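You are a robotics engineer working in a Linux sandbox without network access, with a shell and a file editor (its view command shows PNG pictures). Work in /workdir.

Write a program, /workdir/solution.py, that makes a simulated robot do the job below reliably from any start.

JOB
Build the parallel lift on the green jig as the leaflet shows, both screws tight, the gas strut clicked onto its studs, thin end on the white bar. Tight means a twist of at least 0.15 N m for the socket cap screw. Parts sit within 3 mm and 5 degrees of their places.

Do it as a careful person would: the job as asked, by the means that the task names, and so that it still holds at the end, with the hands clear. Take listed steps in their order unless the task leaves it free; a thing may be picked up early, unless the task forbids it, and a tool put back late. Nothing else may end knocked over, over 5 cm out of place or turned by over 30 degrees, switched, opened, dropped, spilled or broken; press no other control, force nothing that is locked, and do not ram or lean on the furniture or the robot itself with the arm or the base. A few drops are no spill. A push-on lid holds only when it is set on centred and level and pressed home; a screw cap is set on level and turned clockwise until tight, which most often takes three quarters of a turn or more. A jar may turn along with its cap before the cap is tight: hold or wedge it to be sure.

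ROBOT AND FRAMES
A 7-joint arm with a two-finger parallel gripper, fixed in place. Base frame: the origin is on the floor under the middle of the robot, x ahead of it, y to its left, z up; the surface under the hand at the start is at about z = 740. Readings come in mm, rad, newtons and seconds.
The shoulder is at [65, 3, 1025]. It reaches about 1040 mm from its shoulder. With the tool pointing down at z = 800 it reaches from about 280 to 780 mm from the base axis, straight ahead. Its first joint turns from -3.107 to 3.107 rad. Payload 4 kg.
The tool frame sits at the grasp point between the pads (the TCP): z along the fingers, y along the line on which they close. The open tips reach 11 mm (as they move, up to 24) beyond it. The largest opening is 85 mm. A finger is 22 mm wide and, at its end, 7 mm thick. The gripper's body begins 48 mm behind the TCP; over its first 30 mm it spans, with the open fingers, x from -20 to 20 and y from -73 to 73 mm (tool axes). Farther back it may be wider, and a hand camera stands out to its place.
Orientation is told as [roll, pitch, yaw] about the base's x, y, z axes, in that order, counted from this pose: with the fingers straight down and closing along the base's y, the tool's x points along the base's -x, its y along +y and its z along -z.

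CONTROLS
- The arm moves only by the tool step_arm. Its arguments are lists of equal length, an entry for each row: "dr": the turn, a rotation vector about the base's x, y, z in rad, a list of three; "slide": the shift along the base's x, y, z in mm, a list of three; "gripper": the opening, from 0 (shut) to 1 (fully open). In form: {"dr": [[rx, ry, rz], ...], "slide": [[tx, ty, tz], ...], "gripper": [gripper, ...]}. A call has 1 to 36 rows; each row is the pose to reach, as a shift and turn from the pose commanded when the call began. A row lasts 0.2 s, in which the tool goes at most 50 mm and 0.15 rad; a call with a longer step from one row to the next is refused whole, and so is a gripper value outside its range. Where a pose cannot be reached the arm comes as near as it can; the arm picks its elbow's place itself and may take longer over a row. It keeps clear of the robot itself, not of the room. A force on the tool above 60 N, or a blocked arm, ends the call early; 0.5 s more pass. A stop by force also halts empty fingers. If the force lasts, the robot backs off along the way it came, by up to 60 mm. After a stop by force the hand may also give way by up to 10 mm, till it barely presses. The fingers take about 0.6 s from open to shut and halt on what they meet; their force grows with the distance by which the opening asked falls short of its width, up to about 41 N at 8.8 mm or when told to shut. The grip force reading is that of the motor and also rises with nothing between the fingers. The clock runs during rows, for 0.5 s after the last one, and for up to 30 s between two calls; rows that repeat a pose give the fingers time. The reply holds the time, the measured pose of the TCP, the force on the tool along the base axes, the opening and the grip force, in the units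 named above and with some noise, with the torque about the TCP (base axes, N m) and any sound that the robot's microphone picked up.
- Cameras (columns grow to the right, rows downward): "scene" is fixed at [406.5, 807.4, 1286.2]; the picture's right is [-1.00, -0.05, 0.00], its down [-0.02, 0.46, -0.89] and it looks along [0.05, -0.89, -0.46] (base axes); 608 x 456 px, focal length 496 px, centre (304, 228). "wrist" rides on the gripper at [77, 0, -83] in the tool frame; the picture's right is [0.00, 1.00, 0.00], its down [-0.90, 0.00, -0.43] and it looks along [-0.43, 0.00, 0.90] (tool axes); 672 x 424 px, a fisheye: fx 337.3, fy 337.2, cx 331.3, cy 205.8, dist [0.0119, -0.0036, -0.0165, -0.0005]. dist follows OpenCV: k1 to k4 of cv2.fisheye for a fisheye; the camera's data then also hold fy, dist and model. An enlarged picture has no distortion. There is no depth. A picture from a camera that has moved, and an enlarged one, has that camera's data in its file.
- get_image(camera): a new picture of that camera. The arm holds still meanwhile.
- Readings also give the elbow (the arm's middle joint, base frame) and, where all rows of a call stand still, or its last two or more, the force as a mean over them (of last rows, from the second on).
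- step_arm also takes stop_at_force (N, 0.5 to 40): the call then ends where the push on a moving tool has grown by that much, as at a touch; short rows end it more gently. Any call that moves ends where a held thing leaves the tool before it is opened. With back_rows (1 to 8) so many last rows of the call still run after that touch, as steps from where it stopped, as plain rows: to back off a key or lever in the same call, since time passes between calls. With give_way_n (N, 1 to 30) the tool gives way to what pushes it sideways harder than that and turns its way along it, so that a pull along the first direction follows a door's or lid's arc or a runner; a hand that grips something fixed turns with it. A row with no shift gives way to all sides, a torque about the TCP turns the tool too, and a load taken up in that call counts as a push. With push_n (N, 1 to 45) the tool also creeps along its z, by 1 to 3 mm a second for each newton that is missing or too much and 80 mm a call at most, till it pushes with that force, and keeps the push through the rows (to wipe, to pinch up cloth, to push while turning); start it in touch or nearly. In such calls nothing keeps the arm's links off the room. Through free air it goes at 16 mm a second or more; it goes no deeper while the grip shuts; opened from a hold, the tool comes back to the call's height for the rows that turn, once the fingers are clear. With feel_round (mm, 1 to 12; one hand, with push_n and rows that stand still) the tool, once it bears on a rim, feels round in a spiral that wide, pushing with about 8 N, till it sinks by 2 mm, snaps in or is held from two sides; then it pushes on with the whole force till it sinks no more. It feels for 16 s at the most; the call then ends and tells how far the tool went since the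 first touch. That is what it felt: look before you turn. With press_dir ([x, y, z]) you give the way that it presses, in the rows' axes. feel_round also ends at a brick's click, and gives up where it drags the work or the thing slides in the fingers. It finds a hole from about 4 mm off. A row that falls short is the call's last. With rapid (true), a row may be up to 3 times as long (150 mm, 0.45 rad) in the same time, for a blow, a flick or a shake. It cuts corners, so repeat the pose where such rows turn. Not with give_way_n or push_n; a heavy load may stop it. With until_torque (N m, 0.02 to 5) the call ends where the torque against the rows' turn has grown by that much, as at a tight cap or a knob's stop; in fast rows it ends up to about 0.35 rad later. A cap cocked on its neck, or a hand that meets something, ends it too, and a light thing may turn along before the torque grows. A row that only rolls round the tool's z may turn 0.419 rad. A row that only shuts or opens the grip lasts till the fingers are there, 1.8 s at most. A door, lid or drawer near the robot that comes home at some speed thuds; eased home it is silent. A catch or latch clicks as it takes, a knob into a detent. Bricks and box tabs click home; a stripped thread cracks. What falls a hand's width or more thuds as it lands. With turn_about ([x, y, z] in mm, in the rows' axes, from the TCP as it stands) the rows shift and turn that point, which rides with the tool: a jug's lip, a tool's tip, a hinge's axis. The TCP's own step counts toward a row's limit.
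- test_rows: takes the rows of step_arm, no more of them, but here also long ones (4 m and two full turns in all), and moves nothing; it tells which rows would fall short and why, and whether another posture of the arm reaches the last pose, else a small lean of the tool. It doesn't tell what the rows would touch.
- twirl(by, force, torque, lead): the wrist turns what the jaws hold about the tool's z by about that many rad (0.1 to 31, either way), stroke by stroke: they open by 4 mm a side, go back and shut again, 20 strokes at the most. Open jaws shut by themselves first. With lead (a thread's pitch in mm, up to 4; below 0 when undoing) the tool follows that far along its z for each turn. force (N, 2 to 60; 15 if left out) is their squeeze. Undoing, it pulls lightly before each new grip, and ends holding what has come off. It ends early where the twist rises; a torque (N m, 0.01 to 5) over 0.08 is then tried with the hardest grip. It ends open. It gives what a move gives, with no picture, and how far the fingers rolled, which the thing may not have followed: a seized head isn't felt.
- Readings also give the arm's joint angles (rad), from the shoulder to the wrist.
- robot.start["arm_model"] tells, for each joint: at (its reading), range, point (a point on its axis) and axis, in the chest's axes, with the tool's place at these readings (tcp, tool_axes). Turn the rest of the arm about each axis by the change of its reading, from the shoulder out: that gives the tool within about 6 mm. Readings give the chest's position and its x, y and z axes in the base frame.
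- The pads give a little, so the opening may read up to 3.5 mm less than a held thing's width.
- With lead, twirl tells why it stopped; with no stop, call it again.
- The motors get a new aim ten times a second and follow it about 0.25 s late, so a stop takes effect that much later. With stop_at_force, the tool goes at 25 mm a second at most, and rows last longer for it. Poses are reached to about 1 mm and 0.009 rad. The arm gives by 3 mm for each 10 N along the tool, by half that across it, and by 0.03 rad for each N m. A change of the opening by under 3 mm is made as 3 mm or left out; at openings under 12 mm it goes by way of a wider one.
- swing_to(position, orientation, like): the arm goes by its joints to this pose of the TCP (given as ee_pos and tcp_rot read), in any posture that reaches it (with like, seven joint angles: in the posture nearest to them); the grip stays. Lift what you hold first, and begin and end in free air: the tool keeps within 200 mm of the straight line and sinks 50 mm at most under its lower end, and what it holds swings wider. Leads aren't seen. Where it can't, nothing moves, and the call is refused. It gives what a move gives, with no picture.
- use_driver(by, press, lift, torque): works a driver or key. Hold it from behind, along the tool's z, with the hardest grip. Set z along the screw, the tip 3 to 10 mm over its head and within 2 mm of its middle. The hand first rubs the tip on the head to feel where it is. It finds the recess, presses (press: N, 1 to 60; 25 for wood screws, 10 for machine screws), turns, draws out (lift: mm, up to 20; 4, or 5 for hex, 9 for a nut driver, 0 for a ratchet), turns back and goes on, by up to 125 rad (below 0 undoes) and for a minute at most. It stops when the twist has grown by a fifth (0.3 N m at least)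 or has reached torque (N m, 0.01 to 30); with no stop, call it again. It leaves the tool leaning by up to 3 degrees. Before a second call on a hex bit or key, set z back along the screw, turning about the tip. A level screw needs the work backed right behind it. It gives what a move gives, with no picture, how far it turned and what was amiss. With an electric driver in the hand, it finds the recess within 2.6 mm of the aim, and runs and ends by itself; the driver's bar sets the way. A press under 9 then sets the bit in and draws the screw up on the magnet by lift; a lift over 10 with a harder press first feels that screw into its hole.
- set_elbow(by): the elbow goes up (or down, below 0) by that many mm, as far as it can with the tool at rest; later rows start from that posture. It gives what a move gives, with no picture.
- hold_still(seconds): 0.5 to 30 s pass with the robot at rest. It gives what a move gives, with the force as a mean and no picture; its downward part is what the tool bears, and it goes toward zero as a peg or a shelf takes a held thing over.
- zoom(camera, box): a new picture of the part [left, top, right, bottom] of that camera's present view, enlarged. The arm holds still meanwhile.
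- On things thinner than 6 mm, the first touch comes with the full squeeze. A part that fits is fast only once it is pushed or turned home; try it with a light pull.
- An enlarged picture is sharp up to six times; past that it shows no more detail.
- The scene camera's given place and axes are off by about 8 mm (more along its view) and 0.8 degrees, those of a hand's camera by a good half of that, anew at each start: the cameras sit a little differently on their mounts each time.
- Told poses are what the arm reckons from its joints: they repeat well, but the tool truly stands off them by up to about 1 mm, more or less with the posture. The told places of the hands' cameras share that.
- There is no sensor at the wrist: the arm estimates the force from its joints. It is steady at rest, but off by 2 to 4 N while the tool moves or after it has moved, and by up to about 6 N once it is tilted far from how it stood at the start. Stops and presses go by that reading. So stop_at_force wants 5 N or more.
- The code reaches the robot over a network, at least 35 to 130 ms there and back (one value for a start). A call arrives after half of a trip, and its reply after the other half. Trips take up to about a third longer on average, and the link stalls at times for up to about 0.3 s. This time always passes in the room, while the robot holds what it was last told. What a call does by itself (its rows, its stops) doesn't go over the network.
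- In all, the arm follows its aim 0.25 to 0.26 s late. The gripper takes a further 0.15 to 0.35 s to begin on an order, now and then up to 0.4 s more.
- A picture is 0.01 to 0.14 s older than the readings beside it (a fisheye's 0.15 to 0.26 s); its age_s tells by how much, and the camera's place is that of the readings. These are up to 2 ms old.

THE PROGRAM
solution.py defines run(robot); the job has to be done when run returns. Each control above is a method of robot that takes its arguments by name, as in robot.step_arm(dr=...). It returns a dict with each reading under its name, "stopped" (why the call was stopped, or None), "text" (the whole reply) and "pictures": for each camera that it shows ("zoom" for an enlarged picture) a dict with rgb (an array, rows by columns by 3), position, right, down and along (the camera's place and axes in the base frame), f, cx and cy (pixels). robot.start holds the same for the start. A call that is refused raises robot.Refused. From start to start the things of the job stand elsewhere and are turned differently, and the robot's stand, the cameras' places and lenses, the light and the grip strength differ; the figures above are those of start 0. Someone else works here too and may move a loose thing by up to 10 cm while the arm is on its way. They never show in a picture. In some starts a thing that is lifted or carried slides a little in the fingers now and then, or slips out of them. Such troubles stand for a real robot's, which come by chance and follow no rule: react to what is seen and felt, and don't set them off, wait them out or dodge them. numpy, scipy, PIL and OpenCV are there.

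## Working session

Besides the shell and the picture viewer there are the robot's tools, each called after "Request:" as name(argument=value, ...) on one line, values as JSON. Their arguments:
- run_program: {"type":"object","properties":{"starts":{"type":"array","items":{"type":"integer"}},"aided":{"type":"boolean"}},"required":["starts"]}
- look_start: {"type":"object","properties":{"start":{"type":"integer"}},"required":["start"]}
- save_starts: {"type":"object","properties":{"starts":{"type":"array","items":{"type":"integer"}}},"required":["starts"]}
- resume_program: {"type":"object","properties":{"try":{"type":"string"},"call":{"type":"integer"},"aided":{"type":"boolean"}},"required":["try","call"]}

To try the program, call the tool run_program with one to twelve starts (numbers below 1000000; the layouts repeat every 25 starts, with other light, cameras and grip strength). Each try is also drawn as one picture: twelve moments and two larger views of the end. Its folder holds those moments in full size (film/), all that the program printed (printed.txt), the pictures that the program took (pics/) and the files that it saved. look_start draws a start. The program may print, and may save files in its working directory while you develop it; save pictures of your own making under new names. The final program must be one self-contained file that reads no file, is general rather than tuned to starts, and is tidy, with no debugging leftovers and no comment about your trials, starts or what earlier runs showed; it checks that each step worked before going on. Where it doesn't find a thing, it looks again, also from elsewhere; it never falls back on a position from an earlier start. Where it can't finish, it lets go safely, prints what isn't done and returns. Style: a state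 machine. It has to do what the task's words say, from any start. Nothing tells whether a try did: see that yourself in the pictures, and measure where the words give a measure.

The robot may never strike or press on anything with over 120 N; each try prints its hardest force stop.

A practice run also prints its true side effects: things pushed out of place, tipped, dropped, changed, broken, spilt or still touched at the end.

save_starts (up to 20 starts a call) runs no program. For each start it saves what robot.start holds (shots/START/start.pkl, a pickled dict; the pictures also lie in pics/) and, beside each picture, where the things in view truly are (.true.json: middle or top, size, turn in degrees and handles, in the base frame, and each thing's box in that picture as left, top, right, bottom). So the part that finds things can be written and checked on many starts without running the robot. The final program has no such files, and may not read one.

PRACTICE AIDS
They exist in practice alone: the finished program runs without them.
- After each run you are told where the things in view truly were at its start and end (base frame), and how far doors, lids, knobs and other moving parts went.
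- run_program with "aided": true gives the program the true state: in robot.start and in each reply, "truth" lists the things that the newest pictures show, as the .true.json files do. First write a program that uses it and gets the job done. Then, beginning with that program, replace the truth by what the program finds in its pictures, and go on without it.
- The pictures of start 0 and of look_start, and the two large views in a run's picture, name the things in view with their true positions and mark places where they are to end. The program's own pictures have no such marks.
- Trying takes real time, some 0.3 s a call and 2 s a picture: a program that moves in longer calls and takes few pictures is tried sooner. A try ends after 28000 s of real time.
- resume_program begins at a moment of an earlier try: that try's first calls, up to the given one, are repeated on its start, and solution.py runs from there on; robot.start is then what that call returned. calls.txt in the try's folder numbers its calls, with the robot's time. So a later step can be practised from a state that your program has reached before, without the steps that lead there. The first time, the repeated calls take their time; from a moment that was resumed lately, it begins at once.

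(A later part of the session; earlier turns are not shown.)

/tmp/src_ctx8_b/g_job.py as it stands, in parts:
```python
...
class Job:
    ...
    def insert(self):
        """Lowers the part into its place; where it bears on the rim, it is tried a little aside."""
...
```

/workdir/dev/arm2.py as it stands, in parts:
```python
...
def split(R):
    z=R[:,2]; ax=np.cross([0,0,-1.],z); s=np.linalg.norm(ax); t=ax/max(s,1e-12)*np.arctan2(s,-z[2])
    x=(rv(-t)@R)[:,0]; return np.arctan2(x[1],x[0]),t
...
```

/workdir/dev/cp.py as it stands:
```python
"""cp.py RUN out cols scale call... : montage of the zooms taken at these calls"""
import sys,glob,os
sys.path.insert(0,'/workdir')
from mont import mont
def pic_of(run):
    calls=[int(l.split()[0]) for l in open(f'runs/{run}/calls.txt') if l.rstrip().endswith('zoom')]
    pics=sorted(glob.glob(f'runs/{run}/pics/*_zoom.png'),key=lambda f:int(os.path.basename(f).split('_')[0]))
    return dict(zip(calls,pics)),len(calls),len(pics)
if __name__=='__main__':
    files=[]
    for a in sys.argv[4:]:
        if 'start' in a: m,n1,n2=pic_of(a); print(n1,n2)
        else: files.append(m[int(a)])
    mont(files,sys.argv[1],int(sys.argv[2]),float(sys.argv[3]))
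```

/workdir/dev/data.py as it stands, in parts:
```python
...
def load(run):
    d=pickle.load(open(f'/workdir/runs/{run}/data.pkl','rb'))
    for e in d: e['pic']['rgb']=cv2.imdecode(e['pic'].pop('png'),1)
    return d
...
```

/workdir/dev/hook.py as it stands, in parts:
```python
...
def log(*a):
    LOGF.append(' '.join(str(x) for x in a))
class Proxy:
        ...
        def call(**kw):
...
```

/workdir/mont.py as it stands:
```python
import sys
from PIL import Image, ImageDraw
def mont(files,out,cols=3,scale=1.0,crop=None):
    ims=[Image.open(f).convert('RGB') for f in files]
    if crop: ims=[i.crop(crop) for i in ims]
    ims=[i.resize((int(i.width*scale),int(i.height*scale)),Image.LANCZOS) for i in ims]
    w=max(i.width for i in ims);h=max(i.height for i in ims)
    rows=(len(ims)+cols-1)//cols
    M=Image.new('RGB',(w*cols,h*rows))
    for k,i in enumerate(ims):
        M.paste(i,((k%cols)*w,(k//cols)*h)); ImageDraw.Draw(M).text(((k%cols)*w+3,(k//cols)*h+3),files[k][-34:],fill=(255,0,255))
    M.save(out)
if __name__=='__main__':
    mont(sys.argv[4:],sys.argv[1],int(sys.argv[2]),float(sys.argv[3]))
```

```bash
cd /workdir; sed -n 1252,1446p runs/045_start21/log.txt | grep -v "TEXT" | awk '/#/{printf "\n%s %s %s", $1,$3,substr($0,index($0,"pos"),60)} /SCREW/{printf "  | %s", substr($0,index($0,"off slot")+8,45)} /^==|SLIDE|fit r/{printf "\n%s",substr($0,1,150)} /HELD/{printf " | %s", substr($0,index($0,"in tool")+7,22)}' | cut -c1-175; echo; cat > dev/t42.py <<'E'
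import glob,re,sys,numpy as np
num=lambda s:[float(x) for x in re.findall(r'-?\d+\.?\d*',s)]
for f in sorted(glob.glob('runs/*/log.txt')):
    if sys.argv[1:] and f[5:8]<sys.argv[1]: continue
    L=open(f).read().split('\n')
    for i,l in enumerate(L):
        if re.match(r'== insert screw',l):
            k=next((k for k in range(i+1,len(L)) if L[k].startswith('== choose') or L[k].startswith('!!')),None)
            if not k or L[k].startswith('!!'): print(f[5:16],'no entry'); continue
            mv=[x for x in L[:i] if 'move screw' in x]
            calls=[n for n in range(i,k) if '#' in L[n]]
            g=next((n for n in calls if num(L[n].split(' w ')[1])[0]>15),None)
            if not g: continue
            held=[x for x in L[g-3:g] if 'HELD' in x]; call=[x for x in L[g-4:g] if '#' in x]
            after=[x for x in L[g:g+2] if 'HELD' in x]
            tw=[x for x in L[g:g+90] if ' twirl ' in x or 'met something' in x]
            if not(mv and call): continue
            to=num(mv[-1].split('to [')[1]); fr=num(mv[-1].split('from [')[1].split(']')[0])
            pos=num(call[-1].split('pos')[1].split('w')[0])
            ok='met' if tw and 'met some' in tw[0] else 'GONE' if tw and 'hold nothing' in tw[0] else 'ok' if tw else '?'
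            h=lambda x: num(x[-1].split(' at ')[1]) if x else None
            a,b=h(held),h(after)
            hole=num(tw[0].split('pos')[1])[:2] if tw and 'pos' in tw[0] else [0,0]
            s='%s %-4s n%2d p %.2f l %.2f z %.1f'%(f[5:16],ok,len(calls),np.hypot(*fr[4:6]),np.hypot(*to[4:6]),pos[2])
            if a: s+=' off %s z %.0f t %.0f'%(np.round(np.array(a[:2])-hole,1),a[2],a[7])
            if a and b: s+=' -> %s t %.0f'%(np.array(b[:3])-a[:3],b[7])
            print(s)
E
python dev/t42.py 033 | grep -v "^04[235]"
```

```text
== take screw 1 after call 686
#687 n8 pos [ 397.7 -223.4  798.7] F [ 0.6 -0.6 -0.5] w 26.9 j2 0.21
#688 pic87    #688 zoom pic87
      fit r3.0 f4 screw [ 405.69 -235.09  747.71] yaw 124.6 sc 0.72 sh 0.18 wk 0.00 share 1.00 moved [ 0.   -0.12  2.51] turn 0.0 pics [86, 87]
      fit r0.5 f- screw [ 405.61 -235.13  747.71] yaw 124.3 sc 0.72 sh 0.17 wk 0.00 share 1.00 moved [-0.07 -0.04  0.  ] turn 0.4 pics [87]
#689 n5 pos [ 398.3 -224.   787.5] F [-1.5  1.  -0.4] w 26.9 j2 0.20
#690 n9 pos [ 398.2 -224.   769.2] F [ 1.8 -0.3  0.5] w 26.9 j2 0.19
#691 n2 pos [ 398.3 -224.   769.3] F [ 1.2  0.3 -0.3] w 12.8 j2 0.19
#692 n1 pos [ 397.5 -223.9  785.3] F [-2.4 -0.5 -0.5] w 12.8 j2 0.20 |  [-1.97  0.3   2.38] y
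== aim screw 1 after call 692
#693 n36 pos [530.8  57.7 882.4] F [ 0.6  0.5 -0.2] w 12.8 j2 0.36   |  [-2.    0.11  2.26] y
#694 n10 pos [530.9 126.5 891.7] F [1.  0.7 0.2] w 12.8 j2 0.29   |  [-1.58 -0.31  1.91] y
#695 pic88    #695 zoom pic88
      fit r4.0 f2 plate [583.15  73.41 789.14] yaw -0.0 sc 0.28 sh 0.33 wk 0.00 share 0.61 moved [-0.34 -0.73  0.  ] turn 0.0 pics [88]
      fit r1.8 f2 mark [583.01  73.44 792.84] yaw -0.0 sc 0.00 sh 0.51 wk 0.00 share 1.00 moved [-0.14  0.02  0.  ] turn 0.0 pics [88]
#696 pic89    #696 zoom pic89
      SLIDE 0.0
== insert screw 1 after call 696
#697 n9 pos [569.9  86.8 827.8] F [1.3 1.  0.2] w 12.8 j2 0.35   |  [-1.57 -0.53  2.14] y  |  [ 1.53 -2.7  24.76] yaw 120.0 tilt 1 {}
#698 n4 pos [569.9  86.8 827.7] F [1.3 1.  0.2] w 12.8 j2 0.35   |  [-1.66 -0.47  2.11] y  |  [ 1.53 -2.7  24.76] yaw 120.0 tilt 1 {}
#699 n4 pos [569.1  86.9 827.9] F [ 0.6 -0.4  0.3] w 12.8 j2 0.35   |  [-1.72 -0.03  2.77] y  |  [ 1.53 -2.7  24.76] yaw 120.0 tilt 1 {}
#700 n1 pos [569.1  86.8 825.1] F [0.5 0.2 2. ] w 12.8 j2 0.35   |  [-1.51  0.09  2.78] y  |  [ 1.53 -2.7  21.76] yaw 120.0 tilt 1 {}
#701 n1 pos [569.9  87.1 823.9] F [1.2 1.  3.4] w 12.8 j2 0.35   |  [-1.53 -0.67  2.37] y  |  [ 1.53 -2.7  20.76] yaw 120.0 tilt 1 {}
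#702 n1 pos [569.8  87.2 823.8] F [0.8 0.2 8.9] w 12.8 j2 0.35   |  [-1.6  -0.65  2.45] y  |  [ 1.53 -2.7  20.76] yaw 120.0 tilt 1 {}
#703 n1 pos [570.   87.1 823.9] F [1.4 0.5 3.7] w 12.8 j2 0.35   |  [-1.83 -0.04  2.97] y  |  [ 2.53 -2.7  20.76] yaw 120.0 tilt 1 {}
#704 n1 pos [569.5  87.  826.9] F [ 1.9 -0.6 -1.7] w 12.8 j2 0.35   |  [-1.8  -0.37  2.61] y  |  [ 1.53 -2.7  23.76] yaw 120.0 tilt 0 {}
#705 n1 pos [569.6  86.9 824.8] F [1.9 1.  0. ] w 12.8 j2 0.35   |  [-1.81 -0.32  2.44] y  |  [ 1.53 -2.7  21.76] yaw 120.0 tilt 0 {}
#706 n1 pos [569.5  87.  823.8] F [1.6 1.9 3.3] w 12.8 j2 0.35   |  [-1.81 -0.31  2.55] y  |  [ 1.53 -2.7  20.76] yaw 120.0 tilt 0 {}
#707 n1 pos [569.4  87.1 823.7] F [1.1 0.9 9.3] w 12.8 j2 0.35   |  [-1.72 -0.29  2.59] y  |  [ 1.53 -2.7  20.76] yaw 120.0 tilt 1 {}
#708 n1 pos [569.4  87.1 823.9] F [1.8 1.6 0.9] w 12.8 j2 0.34   |  [-1.55  0.34  2.08] y  |  [ 1.53 -1.7  20.76] yaw 120.0 tilt 0 {}
#709 n1 pos [569.2  87.2 828. ] F [ 0.1  0.3 -1.5] w 12.8 j2 0.34   |  [-1.57  0.41  2.32] y  |  [ 1.53 -1.7  24.76] yaw 120.0 tilt 0 {}
#710 n4 pos [571.3  87.3 828.1] F [ 0.4  0.4 -1.5] w 12.8 j2 0.34   |  [-1.45  0.27  2.36] y  |  [ 3.53 -1.7  24.76] yaw 120.0 tilt 0 {}
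#711 n4 pos [571.6  86.9 826.9] F [ 0.5 -0.9 -1. ] w 12.8 j2 0.35   |  [-1.48 -0.3   2.42] y  |  [ 3.53 -2.7  23.76] yaw 120.0 tilt 1 {}
#712 n1 pos [571.7  86.9 824.7] F [ 0.9 -0.5 -0.3] w 12.8 j2 0.35   |  [-1.64 -0.42  2.28] y  |  [ 3.53 -2.7  21.76] yaw 120.0 tilt 1 {}
#713 n1 pos [571.6  86.6 823.8] F [ 0.7 -0.6  2.7] w 12.8 j2 0.35   |  [-1.44 -0.08  2.17] y  |  [ 3.53 -2.7  20.76] yaw 120.0 tilt 1 {}
#714 n1 pos [571.5  86.6 823.7] F [-0.7 -0.3  8. ] w 12.8 j2 0.35   |  [-1.42 -0.06  2.17] y  |  [ 3.53 -2.7  20.76] yaw 120.0 tilt 1 {}
#715 n1 pos [571.5  86.6 823.8] F [1.3 0.3 0.5] w 12.8 j2 0.35   |  [-1.52 -0.03  2.25] y  |  [ 3.53 -2.7  20.76] yaw 120.0 tilt 1 {}
#716 n1 pos [571.7  86.7 827.9] F [ 0.   0.3 -0.9] w 12.8 j2 0.35   |  [-1.45 -0.28  2.24] y  |  [ 3.53 -2.7  24.76] yaw 120.0 tilt 1 {}
#717 n4 pos [568.3  86.8 827.7] F [ 0.9  1.1 -0.6] w 12.8 j2 0.34   |  [-1.72 -0.07  2.47] y  |  [ 0.53 -2.7  24.76] yaw 120.0 tilt 1 {}
#718 n4 pos [568.3  86.7 827.8] F [ 0.4  1.3 -0.9] w 12.8 j2 0.34   |  [-1.84 -0.02  2.5 ] y  |  [ 0.53 -2.7  24.76] yaw 120.0 tilt 0 {}
#719 n4 pos [566.9  87.2 828. ] F [0.7 0.9 1.4] w 12.8 j2 0.34   |  [-1.63 -0.8   2.51] y  |  [-1.47 -2.7  24.76] yaw 120.0 tilt 0 {}
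#720 n1 pos [567.   86.9 825.4] F [ 0.9  0.2 -1.1] w 12.8 j2 0.34   |  [-1.15 -0.61  2.41] y  |  [-1.47 -2.7  21.76] yaw 120.0 tilt 0 {}
#721 n1 pos [566.9  86.8 823.8] F [-0.6  0.2  0.3] w 12.8 j2 0.34   |  [-1.65 -0.47  2.16] y  |  [-1.47 -2.7  20.76] yaw 119.0 tilt 0 {}
#722 n1 pos [566.8  86.9 823.6] F [-1.3  0.6  5.3] w 12.8 j2 0.34   |  [-1.75 -0.49  2.19] y  |  [-1.47 -2.7  20.76] yaw 119.0 tilt 0 {}
#723 n1 pos [566.8  87.1 823.4] F [-2.3  1.5 10.5] w 12.8 j2 0.34   |  [-1.81 -0.51  2.2 ] y  |  [-1.47 -2.7  20.76] yaw 119.0 tilt 1 {}
#724 n1 pos [567.1  87.  823.7] F [-0.8  1.2  1.2] w 12.8 j2 0.34   |  [-1.63 -0.63  2.1 ] y  |  [-1.47 -2.7  20.76] yaw 119.0 tilt 0 {}
#725 n1 pos [567.2  86.8 826.6] F [0.4 0.2 0.2] w 12.8 j2 0.34   |  [-1.8  -0.57  1.9 ] y  |  [-1.47 -2.7  23.76] yaw 119.0 tilt 0 {}
#726 n4 pos [569.8  88.9 828. ] F [ 0.3 -1.1  0.8] w 12.8 j2 0.34   |  [-1.46 -0.48  2.36] y  |  [ 1.53 -0.7  24.76] yaw 119.0 tilt 0 {}
#727 n4 pos [570.4  88.2 828. ] F [ 0.1 -0.5  0.7] w 12.8 j2 0.34   |  [-1.66 -0.41  2.82] y  |  [ 2.53 -1.7  24.76] yaw 119.0 tilt 0 {}
#728 n4 pos [570.9  89.5 827.9] F [-0.1 -0.2  0.5] w 12.8 j2 0.34   |  [-1.42 -0.27  1.99] y  |  [ 2.53  0.3  24.76] yaw 119.0 tilt 0 {}
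#729 n4 pos [569.9  88.9 828.1] F [ 0.2 -0.1 -0.3] w 12.8 j2 0.34   |  [-1.35 -0.61  2.33] y  |  [ 1.53 -0.7  24.76] yaw 119.0 tilt 0 {}
#730 n1 pos [571.5  88.7 824.8] F [-0.7  0.4  0.4] w 12.8 j2 0.34   |  [-1.68 -0.13  2.35] y  |  [ 3.53 -0.7  21.76] yaw 119.0 tilt 0 {}
#731 n1 pos [571.6  89.  823.8] F [0.6 0.7 1.3] w 12.8 j2 0.34   |  [-1.65 -0.23  2.46] y  |  [ 3.53 -0.7  20.76] yaw 119.0 tilt 0 {}
#732 n1 pos [571.5  89.  823.6] F [-1.1  1.   7.1] w 12.8 j2 0.34   |  [-1.7  -0.23  2.41] y  |  [ 3.53 -0.7  20.76] yaw 119.0 tilt 1 {}
#733 n1 pos [571.7  88.9 823.7] F [1.3 0.3 1.9] w 12.8 j2 0.34   |  [-1.69 -0.28  2.29] y  |  [ 3.53 -0.7  20.76] yaw 119.0 tilt 0 {}
#734 n1 pos [570.8  88.8 827. ] F [-0.1  0.7 -1. ] w 12.8 j2 0.34   |  [-1.43 -0.24  2.3 ] y  |  [ 2.53 -0.7  23.76] yaw 119.0 tilt 0 {}
#735 n4 pos [569.1  85.5 827.5] F [ 0.2  0.8 -1. ] w 12.8 j2 0.34   |  [-1.95  0.08  2.35] y  |  [ 1.53 -3.7  24.76] yaw 120.0 tilt 0 {}
#736 n4 pos [569.1  85.5 827.4] F [0.3 1.4 0.1] w 12.8 j2 0.34   |  [-2.07  0.29  2.32] y  |  [ 1.53 -3.7  24.76] yaw 119.0 tilt 0 {}
#737 n4 pos [568.2  85.  827.2] F [0.4 0.4 0.4] w 12.8 j2 0.34   |  [-2.39 -0.    2.51] y  |  [ 0.53 -4.7  24.76] yaw 119.0 tilt 0 {}
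#738 n1 pos [568.4  85.  825.2] F [1.8 1.  0.2] w 12.8 j2 0.34   |  [-1.41 -0.13  2.76] y  |  [ 0.53 -4.7  21.76] yaw 119.0 tilt 0 {}
#739 n1 pos [568.5  84.8 823.9] F [1.4 0.  3.6] w 12.8 j2 0.34   |  [-1.53 -0.07  2.43] y  |  [ 0.53 -4.7  20.76] yaw 119.0 tilt 0 {}
#740 n1 pos [568.4  84.9 823.7] F [ 1.6 -0.3  8. ] w 12.8 j2 0.34   |  [-1.66 -0.01  2.46] y  |  [ 0.53 -4.7  20.76] yaw 119.0 tilt 1 {}
#741 n1 pos [568.3  85.  823.9] F [1.4 0.1 2.1] w 12.8 j2 0.34   |  [-1.72 -0.07  2.71] y  |  [ 0.53 -4.7  20.76] yaw 119.0 tilt 0 {}
#742 n1 pos [567.9  85.  827.9] F [ 0.8  1.5 -1. ] w 12.8 j2 0.34   |  [-1.55 -0.49  2.32] y  |  [-0.47 -4.7  24.76] yaw 119.0 tilt 0 {}
#743 n4 pos [569.1  88.3 827.9] F [ 0.5  2.1 -0.4] w 12.8 j2 0.34   |  [-1.26 -0.28  1.72] y  |  [ 0.53 -0.7  24.76] yaw 119.0 tilt 0 {}
#744 n4 pos [569.1  88.3 828. ] F [ 0.4  2.1 -0.4] w 12.8 j2 0.34   |  [-1.17 -0.28  1.76] y  |  [ 0.53 -0.7  24.76] yaw 119.0 tilt 0 {}
#745 n4 pos [567.9  89.2 827.9] F [-0.4  0.3 -0.2] w 12.8 j2 0.34   |  [-1.33 -0.17  1.8 ] y  |  [-0.47  0.3  24.76] yaw 120.0 tilt 0 {}
#746 n4 pos [568.1  89.1 826.8] F [-0.2 -1.2 -0.5] w 12.8 j2 0.33   |  [-1.35 -0.02  1.56] y  |  [-0.47  0.3  23.76] yaw 119.0 tilt 0 {}
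#747 n1 pos [568.5  88.  824.8] F [1.2 0.2 0.1] w 12.8 j2 0.34   |  [-1.66  0.36  1.93] y  |  [ 0.53 -0.7  21.76] yaw 119.0 tilt 0 {}
#748 n1 pos [568.8  88.9 822.6] F [ 0.3  0.9 -0.4] w 12.8 j2 0.33   |  [-1.97 -0.47  2.23] y  |  [ 0.53 -0.7  19.76] yaw 119.0 tilt 0 {}
#749 n1 pos [568.5  88.5 819.8] F [0.9 1.9 1. ] w 12.8 j2 0.33   |  [-1.75  0.03  2.25] y  |  [ 0.53 -0.7  16.76] yaw 119.0 tilt 0 {}
#750 n1 pos [568.5  88.6 817.3] F [ 0.   2.  -0.1] w 12.8 j2 0.33   |  [-1.32 -0.04  2.51] y  |  [ 0.53 -0.7  13.76] yaw 119.0 tilt 0 {}
#751 n1 pos [568.5  88.5 817.4] F [ 0.   2.  -0.2] w 12.8 j2 0.33   |  [-1.2   0.03  2.48] y  |  [ 0.53 -0.7  13.76] yaw 119.0 tilt 0 {}
== leave_in_place screw 1 after call 751
#752 n2 pos [568.5  88.5 817.4] F [0. 2. 0.] w 26.9 j2 0.33   |  [4.87 0.02 3.53] yaw   |  [-0.47  0.3   7.76] yaw 108.0 tilt 0 {}
#753 n2 pos [568.3  88.5 838.3] F [ 0.3  1.6 -1.2] w 26.9 j2 0.33    |  [-0.47  0.3   7.76] yaw 108.0 tilt 0 {}
== choose screw 1 after call 753
#754 n0 pos [568.4  88.6 837.8] F [ 0.1  1.  -0.7] w 26.9 j2 0.24    |  [-0.47  0.3   7.76] yaw 108.0 tilt 0 {}

033_start15 ok   n 9 p 0.50 l 0.92 z 820.8 off [-0.4  1.5] z 800 t 2 -> [ 0. -2. -5.] t 0
033_start15 ok   n13 p 0.25 l 1.17 z 817.5 off [1.2 0.8] z 801 t 1 -> [-1. -1. -6.] t 0
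033_start16 ok   n 8 p 0.25 l 1.17 z 817.3 off [-1.6 -0.3] z 800 t 2 -> [ 1.  1. -5.] t 0
033_start16 ok   n 8 p 0.25 l 1.17 z 816.8 off [-1.6 -0.3] z 800 t 1 -> [ 2.  1. -5.] t 0
033_start17 ok   n 9 p 0.25 l 1.17 z 818.1 off [ 1.4 -2.1] z 800 t 1 -> [-1.  1. -5.] t 0
033_start17 ok   n 9 p 0.25 l 1.17 z 817.5 off [ 0.  -0.8] z 798 t 1 -> [ 0.  1. -3.] t 0
033_start18 ok   n 9 p 0.25 l 1.17 z 817.3 off [0.8 0.6] z 801 t 1 -> [-1. -1. -6.] t 0
033_start18 ok   n10 p 0.25 l 1.17 z 818.3 off [ 0.1 -0.6] z 802 t 1 -> [ 0.  1. -7.] t 0
034_start5/ ok   n 9 p 0.25 l 1.17 z 816.3 off [0.1 2. ] z 799 t 1 -> [ 0. -2. -4.] t 0
035_start31 GONE n 9 p 0.26 l 1.17 z 817.9 off [-0.2  2.4] z 802 t 5 -> [  44. -218.  -44.] t 103
035_start33 ok   n10 p 0.25 l 1.17 z 817.5 off [ 0.3 -0.6] z 800 t 1 -> [ 0.  0. -5.] t 0
035_start33 no entry
035_start41 ok   n 8 p 0.25 l 1.17 z 818.2 off [-0.8  0.5] z 802 t 1 -> [ 0. -1. -7.] t 0
036_start28 ok   n10 p 0.25 l 1.17 z 815.4 off [-0.8 -0.5] z 799 t 1 -> [ 1. -1. -4.] t 0
036_start28 ok   n12 p 0.25 l 1.18 z 816.9 off [ 0.3 -0.8] z 800 t 1 -> [ 0.  0. -5.] t 0
036_start31 ok   n12 p 0.26 l 1.17 z 819.4 off [-2.7  3.2] z 802 t 1 -> [ 2. -3. -7.] t 0
036_start31 ok   n10 p 0.25 l 1.17 z 817.5 off [-0.2  1.6] z 800 t 2 -> [ 0. -1. -5.] t 0
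036_start33 ok   n 9 p 0.25 l 1.17 z 817.0 off [ 0.3 -0.6] z 801 t 1 -> [ 0.  0. -6.] t 0
036_start33 no entry
036_start33 ok   n 8 p 0.25 l 1.17 z 818.3 off [-0.4  0.7] z 801 t 1 -> [ 0. -1. -6.] t 0
036_start37 ok   n10 p 0.25 l 1.17 z 818.8 off [0.  1.1] z 801 t 1 -> [ 0. -1. -6.] t 0
036_start37 ok   n 9 p 0.25 l 1.17 z 816.1 off [0.5 0.1] z 799 t 1 -> [ 0.  0. -4.] t 0
036_start41 ok   n 9 p 0.25 l 1.17 z 817.9 off [-0.8  0.5] z 800 t 1 -> [ 0. -1. -5.] t 0
036_start41 ok   n 8 p 0.25 l 1.17 z 818.7 off [ 1.2 -1. ] z 802 t 1 -> [-1.  1. -7.] t 0
037_start25 ok   n10 p 0.25 l 1.17 z 817.2 off [ 0.5 -1.4] z 799 t 1 -> [ 0.  1. -4.] t 0
037_start25 ok   n 9 p 0.25 l 1.17 z 817.5 off [0.9 0.3] z 800 t 1 -> [-1.  0. -5.] t 0
037_start34 ok   n 8 p 0.25 l 1.17 z 818.0 off [ 1.  -2.2] z 802 t 1 -> [-1.  2. -7.] t 0
037_start34 ok   n12 p 0.25 l 1.17 z 817.5 off [-0.6  1.9] z 802 t 1 -> [ 0. -1. -7.] t 0
037_start35 ok   n12 p 0.25 l 1.18 z 818.8 off [0.5 0.4] z 801 t 1 -> [-1. -1. -6.] t 0
037_start35 ok   n 8 p 0.25 l 1.17 z 818.9 off [ 1.  -0.1] z 801 t 1 -> [-1.  0. -6.] t 0
037_start38 ok   n11 p 0.25 l 1.17 z 817.7 off [-0.8  0.5] z 800 t 1 -> [ 0. -1. -5.] t 0
037_start38 ok   n 9 p 0.77 l 0.67 z 823.0 off [-0.1  0.1] z 799 t 2 -> [ 0.  0. -4.] t 0
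037_start39 ok   n10 p 0.25 l 1.17 z 818.2 off [-1.6 -1.1] z 802 t 6 -> [ 1.  1. -7.] t 0
037_start39 ok   n13 p 0.25 l 1.17 z 817.4 off [ 0.9 -0.5] z 799 t 1 -> [-1.  1. -4.] t 0
037_start44 ok   n 9 p 0.25 l 1.17 z 818.3 off [ 0.5 -1.3] z 802 t 1 -> [-1.  1. -7.] t 0
037_start44 ok   n 9 p 0.25 l 1.17 z 820.6 off [-0.3 -0.7] z 804 t 1 -> [ 0.  1. -9.] t 0
038_start27 ok   n 9 p 0.50 l 0.92 z 820.7 off [ 1.7 -1.5] z 800 t 1 -> [-1.  1. -5.] t 0
038_start27 ok   n12 p 0.25 l 1.17 z 817.5 off [0.4 0.9] z 800 t 1 -> [ 0. -1. -5.] t 0
038_start42 ok   n 9 p 0.25 l 1.17 z 817.5 off [-0.5 -1.6] z 800 t 1 -> [ 0.  1. -5.] t 0
038_start42 ok   n 9 p 0.25 l 1.17 z 815.6 off [-1.1 -0.9] z 799 t 1 -> [ 1.  1. -4.] t 0
038_start53 ok   n13 p 0.50 l 0.92 z 821.5 off [-1.1 -0.3] z 802 t 1 -> [ 1.  0. -7.] t 0
038_start53 ok   n12 p 0.26 l 1.18 z 813.0 off [-2.9  0.5] z 798 t 14 -> [ 0. -2. -3.] t 18
038_start61 ok   n10 p 0.25 l 1.17 z 817.8 off [-0.2 -0.3] z 800 t 1 -> [ 0.  0. -5.] t 0
038_start61 ok   n11 p 0.25 l 1.17 z 818.1 off [ 0.1 -0.5] z 801 t 2 -> [ 0.  1. -6.] t 0
038_start63 ok   n 8 p 0.25 l 1.17 z 817.6 off [ 0.5 -1.4] z 800 t 1 -> [ 0.  1. -5.] t 0
038_start63 ok   n 9 p 0.76 l 0.67 z 822.7 off [ 0.6 -1.6] z 799 t 1 -> [ 0.  2. -4.] t 0
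038_start65 ok   n 9 p 0.25 l 1.17 z 818.8 off [-0.6 -1.6] z 801 t 1 -> [ 1.  1. -6.] t 0
038_start65 ok   n12 p 0.50 l 0.93 z 820.7 off [-1.3 -9.7] z 808 t 52 -> [  4.   0. -10.] t 84
038_start65 ok   n 9 p 0.26 l 1.17 z 817.7 off [-1.  -0.7] z 800 t 1 -> [ 1.  1. -5.] t 0
```

```bash
cd /workdir; python - <<'E'
import sys,json,numpy as np
sys.path.insert(0,'dev')
from cp import pic_of
from PIL import Image
m,_,_=pic_of('044_start22')
P=np.array([506,-176,797.]); out=[]
for c,f in m.items():
    if c<760 or c>840: continue
    j=json.load(open(f.replace('.png','.json')))
    d=P-np.array(j['position']); z=d@j['along']; u=j['cx']+j['f']*(d@j['right'])/z; v=j['cy']+j['f']*(d@j['down'])/z
    im=Image.open(f)
    if z>0 and 40<u<im.width-40 and 40<v<im.height-40: out.append((z,im.crop((u-40,v-40,u+40,v+40)).resize((320,320),Image.LANCZOS)))
out=sorted(out,key=lambda o:o[0])[:10]
M=Image.new('RGB',(1600,640))
for k,(z,i) in enumerate(out): M.paste(i,(k%5*320,k//5*320))
M.save('/tmp/a.png')
E
sed -n 1665,1670p runs/045_start21/log.txt | cut -c1-150;  awk '/^== insert screw 2/{p=1} p' runs/045_start22/log.txt | grep -v "TEXT" | awk '/#/{printf "\n%s %s %s", $1,$3,substr($0,index($0,"pos"),60)} /SCREW/{printf "  | %s", substr($0,index($0,"off slot")+8,45)} /^==|SLIDE|fit r/{printf "\n%s",substr($0,1,150)}' | cut -c1-150 | head -30
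```

```text
   #845 step_arm n1  pos [ 507.3 -174.3  838.6] F [ 0.2  0.  -1.1] w 0.0 j2 0.09  
      SCREW ap screw off slot [-0.4   0.88  0.76] yaw -46.0 tilt 0 {}
   PUSHED proud 0.66
== choose screw 2 after call 845

== insert screw 2 after call 712
#713 n9 pos [ 492.4 -186.4  828.2] F [-2.3 -0.4 -3.1] w 12.7 j2 0.09  |  [ 0.31  1.44 23.94] yaw -150.0 tilt 1 {}
#714 n4 pos [ 492.4 -186.4  828.1] F [-2.3 -0.3 -3.1] w 12.7 j2 0.09  |  [ 0.31  1.44 23.94] yaw -150.0 tilt 1 {}
#715 n4 pos [ 492.1 -187.6  827.4] F [-2.1  0.  -1.3] w 12.7 j2 0.08  |  [ 0.31  0.44 22.94] yaw -150.0 tilt 1 {}
#716 n4 pos [ 493.1 -186.9  828.4] F [-1.4 -0.6 -2.7] w 12.7 j2 0.08  |  [ 0.31  0.44 23.94] yaw -150.0 tilt 1 {}
#717 n4 pos [ 492.3 -186.6  828. ] F [-0.7 -0.3 -2.8] w 12.7 j2 0.09  |  [-0.69  0.44 22.94] yaw -150.0 tilt 1 {}
#718 n1 pos [ 492.  -186.8  825.6] F [-1.4  0.6 -1.7] w 12.7 j2 0.09  |  [ 0.31  0.44 20.94] yaw -150.0 tilt 1 {}
#719 n1 pos [ 492.2 -187.   823.2] F [-1.5 -0.1 -0.5] w 12.7 j2 0.08  |  [ 0.31  0.44 18.94] yaw -150.0 tilt 1 {}
#720 n1 pos [ 492.1 -187.1  820.5] F [-1.3  1.5 -1.6] w 12.7 j2 0.08  |  [ 0.31  0.44 15.94] yaw -150.0 tilt 1 {}
#721 n1 pos [ 492.  -187.1  817.9] F [-1.8  0.9 -0.9] w 12.7 j2 0.08  |  [-0.69  0.44 13.94] yaw -150.0 tilt 1 {}
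#722 n1 pos [ 492.1 -187.1  818.3] F [-1.8  1.  -0.9] w 12.7 j2 0.08  |  [ 0.31  0.44 13.94] yaw -150.0 tilt 1 {}
== leave_in_place screw 2 after call 722
#723 n2 pos [ 492.1 -187.   817.4] F [-1.1  0.7 -1.8] w 26.7 j2 0.08  |  [0.31 1.44 8.94] yaw -141.0 tilt 12 {}
#724 n2 pos [ 491.6 -186.8  837.6] F [-2.5  1.1 -1.8] w 26.7 j2 0.09  |  [0.31 1.44 8.94] yaw -141.0 tilt 12 {}
== choose screw 2 after call 724
== tighten screw 2 after call 724
#725 n30 pos [ 507.  -173.5  840.7] F [-2.   0.   0.2] w 26.7 j2 0.25  |  [0.31 1.44 8.94] yaw -141.0 tilt 12 {}
#726 n8 pos [ 506.5 -173.9  826. ] F [-1.6 -0.5  0.1] w 26.7 j2 0.25  |  [0.31 1.44 8.94] yaw -141.0 tilt 12 {}
#727 n0 pos [ 506.6 -173.5  822.6] F [-0.9  0.2 -0.8] w 20.0 j2 1.03  |  [ 0.31 -0.56  4.94] yaw 13.0 tilt 0 {}
#728 n0 pos [ 506.7 -173.6  821.3] F [-2.8  1.1 -0.5] w 20.9 j2 1.02  |  [ 0.31 -0.56  1.94] yaw -165.0 tilt 0 {}
#729 n0 pos [ 507.2 -174.   820.9] F [-2.2 -0.2 -0.3] w 20.9 j2 0.27  |  [ 0.31 -0.56  0.94] yaw -146.0 tilt 0 {}
#730 n2 pos [ 507.2 -174.   820.9] F [-2.3 -0.1 -0.4] w 25.6 j2 0.27  |  [ 0.31 -0.56  0.94] yaw -146.0 tilt 0 {}
#731 n1 pos [ 506.6 -173.9  836.6] F [-2.2 -0.1 -0.3] w 25.6 j2 0.28  |  [ 0.31 -0.56  0.94] yaw -146.0 tilt 0 {}
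#732 n10 pos [ 507.2 -173.3  839.9] F [-2.7 -0.4 -0.3] w 25.6 j2 0.09  |  [ 0.31 -0.56  0.94] yaw -146.0 tilt 0 {}
#733 n5 pos [ 506.4 -173.8  840.4] F [-2.5 -1.3 -0.5] w 0.0 j2 0.08   |  [ 0.31 -0.56  0.94] yaw -146.0 tilt 0 {}
#734 n1 pos [ 507.4 -173.6  837.8] F [-1.5 -0.5  0.4] w 0.0 j2 0.08   |  [ 0.31 -0.56  0.94] yaw -146.0 tilt 0 {}
#735 n1 pos [ 507.2 -173.6  835.3] F [-1.8 -0.2 -0.4] w 0.0 j2 0.08   |  [ 0.31 -0.56  0.94] yaw -146.0 tilt 0 {}
#736 n1 pos [ 506.9 -173.1  832.2] F [-2.1  0.6  0.2] w 0.0 j2 0.08   |  [ 0.31 -0.56  0.94] yaw -146.0 tilt 0 {}
#737 n1 pos [ 507.  -172.9  830. ] F [-2.4  0.9 -0.1] w 0.0 j2 0.08   |  [ 0.31 -0.56  0.94] yaw -146.0 tilt 0 {}
```

View /tmp/a.png

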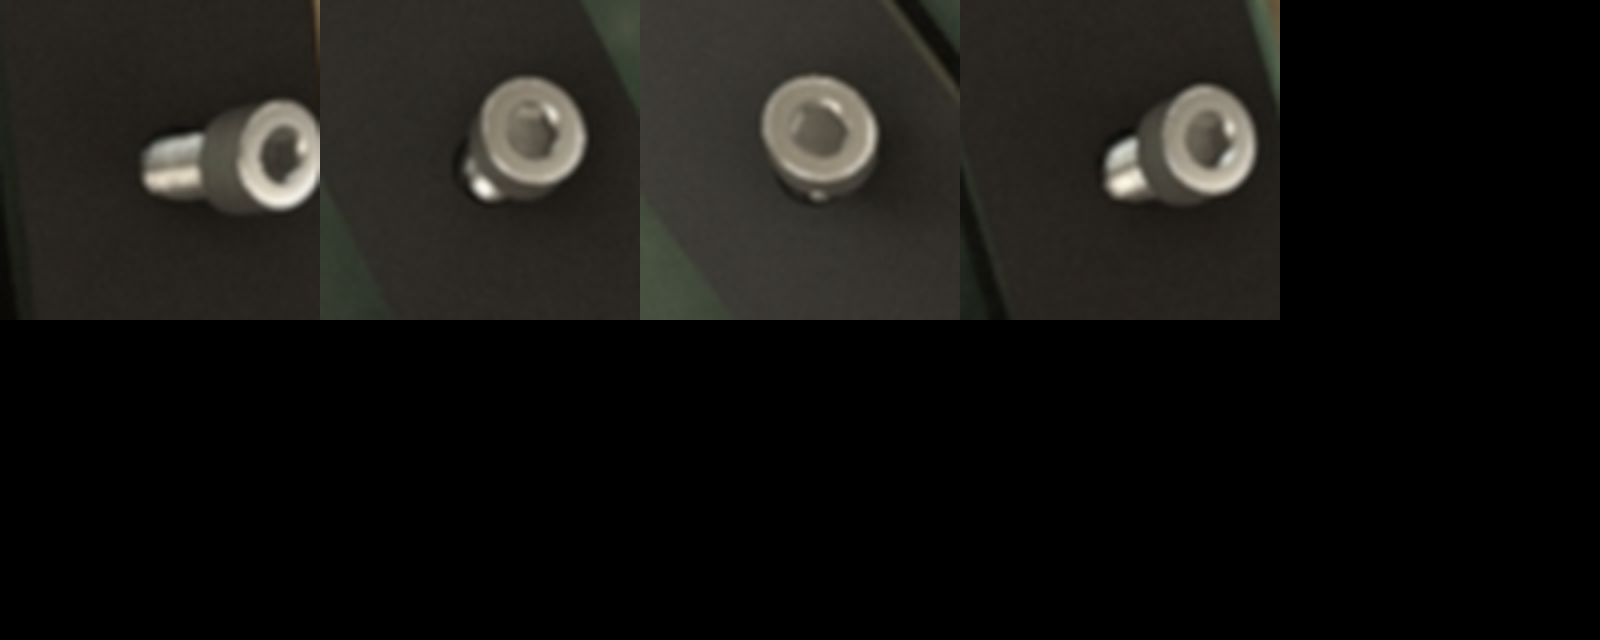

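```bash
cd /workdir
cat > dev/x_base.py <<'E'
import numpy as np
np.set_printoptions(precision=1, suppress=True, linewidth=200)
class X:
    def __init__(s, r, hole):
        s.r, s.o, s.g, s.hole = r, r.start, 0, np.array(hole)
    @property
    def p(s): return np.array(s.o['ee_pos'])
    def rows(s, sl, **k):
        s.o = s.r.step_arm(dr=[[0, 0, 0]] * len(sl), slide=np.array(sl, float).tolist(), gripper=[s.g / 85] * len(sl), **k)
    def grip(s, g): s.g = g; s.rows([[0, 0, 0]] * 2)
    def to(s, p, n=4): s.rows([np.array(p) - s.p] * n)
    def screw(s):
        t = min([t for t in s.o['truth'] if 'cap screw' in t['name']], key=lambda t: np.linalg.norm(t['centre'] - s.hole))
        return np.array(t['centre']), t['tilt']
    def plate(s):
        t = min([t for t in s.o['truth'] if 'lift side plate' in t['name']], key=lambda t: np.linalg.norm(t['centre'] - s.hole))
        return t['centre']
    def say(s, w): print(w, s.p, np.array(s.o['wrist_force']), s.o['width'], *s.screw(), s.plate(), s.o.get('heard') or '')
E
cat dev/x_base.py > solution.py; cat >> solution.py <<'E'
def run(robot):
    x = X(robot, [533.5, 224, 795])
    x.grip(27); x.say('open')
E
```

```text
(no output)
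```

Request:
resume_program(try="045_start20", call=665, aided=true)

```text
start 20: the program ran to its end; ended at 870 s after 1 calls; force stops 0; side effects: none; picture: runs/046_start20/film.png
truly, at the start (base frame, mm): ground pivot dowel middle [335.0, 485.0, 769.0], turned -92.0 degrees; flanged bush middle [272.0, 492.0, 753.0], turned -129.0 degrees; ground pivot dowel middle [334.0, 435.0, 769.0], turned -92.0 degrees; flanged bush middle [581.0, 296.0, 753.0], turned -119.0 degrees; ground pivot dowel middle [333.0, 385.0, 769.0], turned -92.0 degrees; flanged bush middle [265.0, 594.0, 753.0], turned 71.0 degrees; ground pivot dowel middle [331.0, 336.0, 769.0], turned -92.0 degrees; flanged bush middle [371.0, 595.0, 753.0], turned -152.0 degrees; plain lift bar middle [321.0, 75.0, 750.0], turned 112.0 degrees; studded lift bar middle [503.0, 438.0, 760.0], turned -88.0 degrees; lift side plate middle [412.0, -220.0, 760.0], turned 4.0 degrees; lift side plate middle [484.0, -216.0, 760.0], turned 4.0 degrees; socket cap screw middle [667.0, -174.0, 745.0], turned 21.0 degrees; socket cap screw middle [435.0, -88.0, 745.0], turned -99.0 degrees; short gas strut middle [751.0, -213.0, 749.0], turned -55.0 degrees; pin and bush board middle [361.0, 410.0, 747.0], turned -92.0 degrees
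truly, at the end (base frame, mm): flanged bush middle [579.0, 223.0, 774.0], turned -174.0 degrees; flanged bush middle [412.0, -24.0, 773.0], turned -142.0 degrees; flanged bush middle [489.0, 223.0, 774.0], turned 27.0 degrees; plain lift bar middle [450.0, 99.0, 770.0], turned -107.0 degrees; studded lift bar middle [540.0, 99.0, 780.0], turned -107.0 degrees; lift side plate middle [534.0, 223.0, 790.0], turned 90.0 degrees; lift side plate middle [457.0, -24.0, 790.0], turned 90.0 degrees; short gas strut middle [751.0, -213.0, 749.0], turned -55.0 degrees; pin and bush board middle [361.0, 409.0, 747.0], turned -92.0 degrees; lift leaflet middle [788.0, 159.0, 873.0], turned -100.0 degrees
open [527.9 243.  818.6] [-0.8 -2.6 -1.5] 26.9 [477. 127. 753.] 80 [534.0, 223.0, 790.0]
```

```bash
cd /workdir; cat dev/x_base.py > solution.py; cat >> solution.py <<'E'
def run(robot):
    x = X(robot, [533.5, 224, 795])
    for g in (12, 13.5, 16.5, 20, 27):
        x.g = g; x.rows([[0, 0, 0]]); x.say('open %s' % g)
E
```

```text
(no output)
```

Request:
resume_program(try="045_start20", call=665, aided=true)

```text
start 20: the program ran to its end; ended at 875 s after 5 calls; force stops 0; side effects: none; picture: runs/047_start20/film.png
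truly, at the start (base frame, mm): ground pivot dowel middle [335.0, 485.0, 769.0], turned -92.0 degrees; flanged bush middle [272.0, 492.0, 753.0], turned -129.0 degrees; ground pivot dowel middle [334.0, 435.0, 769.0], turned -92.0 degrees; flanged bush middle [581.0, 296.0, 753.0], turned -119.0 degrees; ground pivot dowel middle [333.0, 385.0, 769.0], turned -92.0 degrees; flanged bush middle [265.0, 594.0, 753.0], turned 71.0 degrees; ground pivot dowel middle [331.0, 336.0, 769.0], turned -92.0 degrees; flanged bush middle [371.0, 595.0, 753.0], turned -152.0 degrees; plain lift bar middle [321.0, 75.0, 750.0], turned 112.0 degrees; studded lift bar middle [503.0, 438.0, 760.0], turned -88.0 degrees; lift side plate middle [412.0, -220.0, 760.0], turned 4.0 degrees; lift side plate middle [484.0, -216.0, 760.0], turned 4.0 degrees; socket cap screw middle [667.0, -174.0, 745.0], turned 21.0 degrees; socket cap screw middle [435.0, -88.0, 745.0], turned -99.0 degrees; short gas strut middle [751.0, -213.0, 749.0], turned -55.0 degrees; pin and bush board middle [361.0, 410.0, 747.0], turned -92.0 degrees
truly, at the end (base frame, mm): flanged bush middle [579.0, 223.0, 774.0], turned -174.0 degrees; flanged bush middle [412.0, -24.0, 773.0], turned -142.0 degrees; flanged bush middle [489.0, 223.0, 774.0], turned 27.0 degrees; plain lift bar middle [450.0, 99.0, 770.0], turned -107.0 degrees; studded lift bar middle [540.0, 99.0, 780.0], turned -107.0 degrees; lift side plate middle [534.0, 223.0, 790.0], turned 90.0 degrees; lift side plate middle [457.0, -24.0, 790.0], turned 90.0 degrees; short gas strut middle [751.0, -213.0, 749.0], turned -55.0 degrees; pin and bush board middle [361.0, 409.0, 747.0], turned -92.0 degrees; lift leaflet middle [788.0, 159.0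, 873.0], turned -100.0 degrees
open 12 [527.9 242.7 818.2] [-0.9 -2.7 -1.8] 12.5 [473. 126. 753.] 80 [534.0, 223.0, 790.0] 
open 13.5 [527.9 242.6 818.1] [-0.9 -2.7 -1.7] 12.5 [473. 126. 753.] 80 [534.0, 223.0, 790.0] 
open 16.5 [527.9 242.6 818.2] [-0.8 -2.5 -1.7] 16.3 [473. 126. 753.] 80 [534.0, 223.0, 790.0] 
open 20 [527.9 242.6 818.2] [-0.9 -2.6 -1.6] 20.5 [473. 126. 753.] 80 [534.0, 223.0, 790.0] 
open 27 [527.9 242.6 818.2] [-0.7 -2.7 -1.6] 27.2 [473. 126. 753.] 80 [534.0, 223.0, 790.0]
```

```bash
cd /workdir; cat dev/x_base.py > solution.py; cat >> solution.py <<'E'
def run(robot):
    x = X(robot, [533.5, 224, 795])
    robot.zoom(camera='wrist', box=[260, 220, 400, 360])
    for k in range(6):
        x.rows([[0, 0, -1.5]] * 2); x.say('down')
        if x.o['wrist_force'][2] > 5: break
    robot.zoom(camera='wrist', box=[260, 220, 400, 360])
    x.grip(27); x.say('open')
    robot.zoom(camera='wrist', box=[260, 220, 400, 360])
E
```

```text
(no output)
```

Request:
resume_program(try="045_start20", call=665, aided=true)

```text
start 20: the program ran to its end; ended at 875 s after 8 calls; force stops 0; side effects: none; picture: runs/048_start20/film.png
truly, at the start (base frame, mm): ground pivot dowel middle [335.0, 485.0, 769.0], turned -92.0 degrees; flanged bush middle [272.0, 492.0, 753.0], turned -129.0 degrees; ground pivot dowel middle [334.0, 435.0, 769.0], turned -92.0 degrees; flanged bush middle [581.0, 296.0, 753.0], turned -119.0 degrees; ground pivot dowel middle [333.0, 385.0, 769.0], turned -92.0 degrees; flanged bush middle [265.0, 594.0, 753.0], turned 71.0 degrees; ground pivot dowel middle [331.0, 336.0, 769.0], turned -92.0 degrees; flanged bush middle [371.0, 595.0, 753.0], turned -152.0 degrees; plain lift bar middle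 [321.0, 75.0, 750.0], turned 112.0 degrees; studded lift bar middle [503.0, 438.0, 760.0], turned -88.0 degrees; lift side plate middle [412.0, -220.0, 760.0], turned 4.0 degrees; lift side plate middle [484.0, -216.0, 760.0], turned 4.0 degrees; socket cap screw middle [667.0, -174.0, 745.0], turned 21.0 degrees; socket cap screw middle [435.0, -88.0, 745.0], turned -99.0 degrees; short gas strut middle [751.0, -213.0, 749.0], turned -55.0 degrees; pin and bush board middle [361.0, 410.0, 747.0], turned -92.0 degrees
truly, at the end (base frame, mm): flanged bush middle [579.0, 224.0, 773.0], turned -175.0 degrees; flanged bush middle [412.0, -24.0, 773.0], turned -142.0 degrees; flanged bush middle [489.0, 224.0, 773.0], turned 27.0 degrees; plain lift bar middle [450.0, 100.0, 770.0], turned -107.0 degrees; studded lift bar middle [540.0, 100.0, 780.0], turned -107.0 degrees; lift side plate middle [534.0, 224.0, 790.0], turned 90.0 degrees; lift side plate middle [457.0, -24.0, 790.0], turned 90.0 degrees; socket cap screw middle [533.0, 224.0, 795.0], turned 92.0 degrees; short gas strut middle [751.0, -213.0, 749.0], turned -55.0 degrees; pin and bush board middle [361.0, 409.0, 747.0], turned -92.0 degrees; lift leaflet middle [788.0, 159.0, 873.0], turned -100.0 degrees
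down [527.7 242.9 816.8] [-0.9 -2.2 -1.1] 12.8 [535. 225. 800.] 1 [534.0, 224.0, 790.0] 
down [527.5 243.2 816.2] [-1.6 -2.8  1.1] 12.8 [535. 225. 800.] 1 [534.0, 224.0, 790.0] 
down [527.1 243.2 815.8] [-2.2 -2.8  3.3] 12.8 [535. 224. 799.] 1 [534.0, 224.0, 790.0] 
down [527.  243.  815.4] [-4.7 -2.4  5.9] 12.8 [535. 224. 799.] 1 [534.0, 224.0, 790.0] 
open [526.6 242.9 815. ] [-0.7 -2.3 -1.1] 26.9 [533. 224. 795.] 0 [534.0, 224.0, 790.0]
```

```bash
cd /workdir; ls runs/048_start20/pics/*.png | tail -4; python mont.py /tmp/a.png 3 0.8 $(ls -t runs/048_start20/pics/*zoom.png | head -3 | sort)
```

```text
runs/048_start20/pics/718_zoom.png
runs/048_start20/pics/723_zoom.png
runs/048_start20/pics/725_zoom.png
```

View /tmp/a.png

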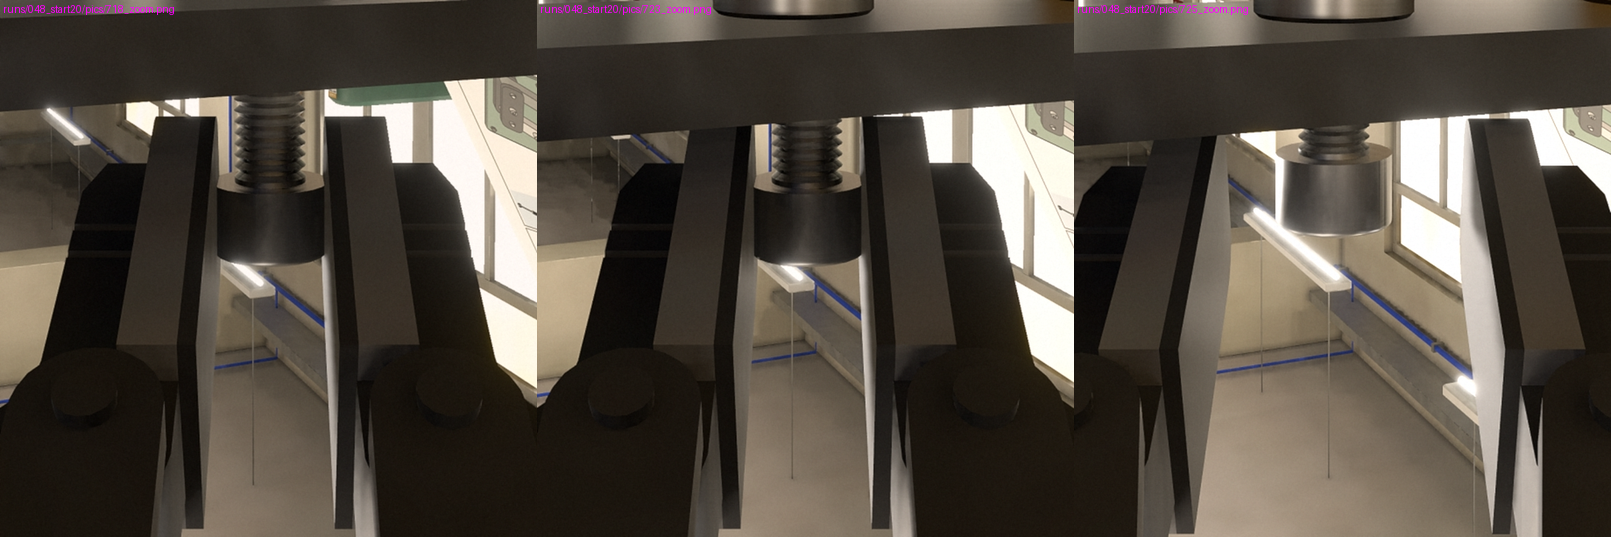

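```bash
cd /workdir; cat dev/x_base.py > solution.py; cat >> solution.py <<'E'
def run(robot):
    x = X(robot, [533.5, 224, 795])
    x.rows([[-0.7, -0.3, -2.5]] * 2); x.grip(27)
    G = np.array([526.3 + 1.1, 242.3 - 2.8, 816.8])
    for h in (2, 3, 4, 5, 6, 7):
        out = []
        for k in range(12):
            x.to(G); x.to(G); x.grip(0)
            d = (1.3 if k % 2 else 2.0) * np.array([np.cos(k * np.pi / 6 + h), np.sin(k * np.pi / 6 + h), 0])
            x.to(G + [0, 0, h]); x.to(G + [0, 0, h] + d)
            a, t = x.screw(); f = np.hypot(*x.o['wrist_force'][:2])
            x.grip(27); b, u = x.screw()
            out.append('%.0f/%d>%.0f/%d' % (a[2] - 795, t, b[2] - 795, u))
            if np.linalg.norm(b - x.hole) > 8: print(h, *out, 'OUT', a, b); return
            if u > 3:
                x.to(G); x.grip(0); x.to(G + [0, 0, 1]); x.to(G); x.grip(27); out[-1] += '(%d)' % x.screw()[1]
        print(h, *out)
E
```

```text
(no output)
```

Request:
resume_program(try="045_start20", call=665, aided=true)

```text
start 20: the program ran to its end; ended at 1059 s after 132 calls; force stops 0; side effects: none; picture: runs/049_start20/film.png
truly, at the start (base frame, mm): ground pivot dowel middle [335.0, 485.0, 769.0], turned -92.0 degrees; flanged bush middle [272.0, 492.0, 753.0], turned -129.0 degrees; ground pivot dowel middle [334.0, 435.0, 769.0], turned -92.0 degrees; flanged bush middle [581.0, 296.0, 753.0], turned -119.0 degrees; ground pivot dowel middle [333.0, 385.0, 769.0], turned -92.0 degrees; flanged bush middle [265.0, 594.0, 753.0], turned 71.0 degrees; ground pivot dowel middle [331.0, 336.0, 769.0], turned -92.0 degrees; flanged bush middle [371.0, 595.0, 753.0], turned -152.0 degrees; plain lift bar middle [321.0,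 75.0, 750.0], turned 112.0 degrees; studded lift bar middle [503.0, 438.0, 760.0], turned -88.0 degrees; lift side plate middle [412.0, -220.0, 760.0], turned 4.0 degrees; lift side plate middle [484.0, -216.0, 760.0], turned 4.0 degrees; socket cap screw middle [667.0, -174.0, 745.0], turned 21.0 degrees; socket cap screw middle [435.0, -88.0, 745.0], turned -99.0 degrees; short gas strut middle [751.0, -213.0, 749.0], turned -55.0 degrees; pin and bush board middle [361.0, 410.0, 747.0], turned -92.0 degrees
truly, at the end (base frame, mm): ground pivot dowel middle [489.0, 224.0, 773.0], turned -140.0 degrees; flanged bush middle [579.0, 224.0, 774.0], turned -176.0 degrees; flanged bush middle [412.0, -24.0, 773.0], turned -142.0 degrees; flanged bush middle [489.0, 224.0, 773.0], turned 26.0 degrees; plain lift bar middle [450.0, 100.0, 770.0], turned -107.0 degrees; studded lift bar middle [541.0, 100.0, 780.0], turned -107.0 degrees; lift side plate middle [535.0, 224.0, 790.0], turned 90.0 degrees; lift side plate middle [457.0, -24.0, 790.0], turned 90.0 degrees; short gas strut middle [751.0, -213.0, 749.0], turned -55.0 degrees; pin and bush board middle [361.0, 409.0, 747.0], turned -92.0 degrees; lift leaflet middle [788.0, 159.0, 873.0], turned -100.0 degrees
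2 2/0>0/0 4/0>0/0 2/0>0/0 3/0>3/18(14) 3/1>0/0 2/1>0/0 2/0>0/0 2/0>0/0 4/0>1/17(0) 2/0>0/0 3/0>0/0 2/0>0/0
3 4/0>0/0 5/1>0/0 4/0>0/0 4/0>0/0 3/0>0/0 3/0>0/0 4/0>0/0 4/0>-40/154 OUT [534. 225. 799.] [647.   8. 755.]
```

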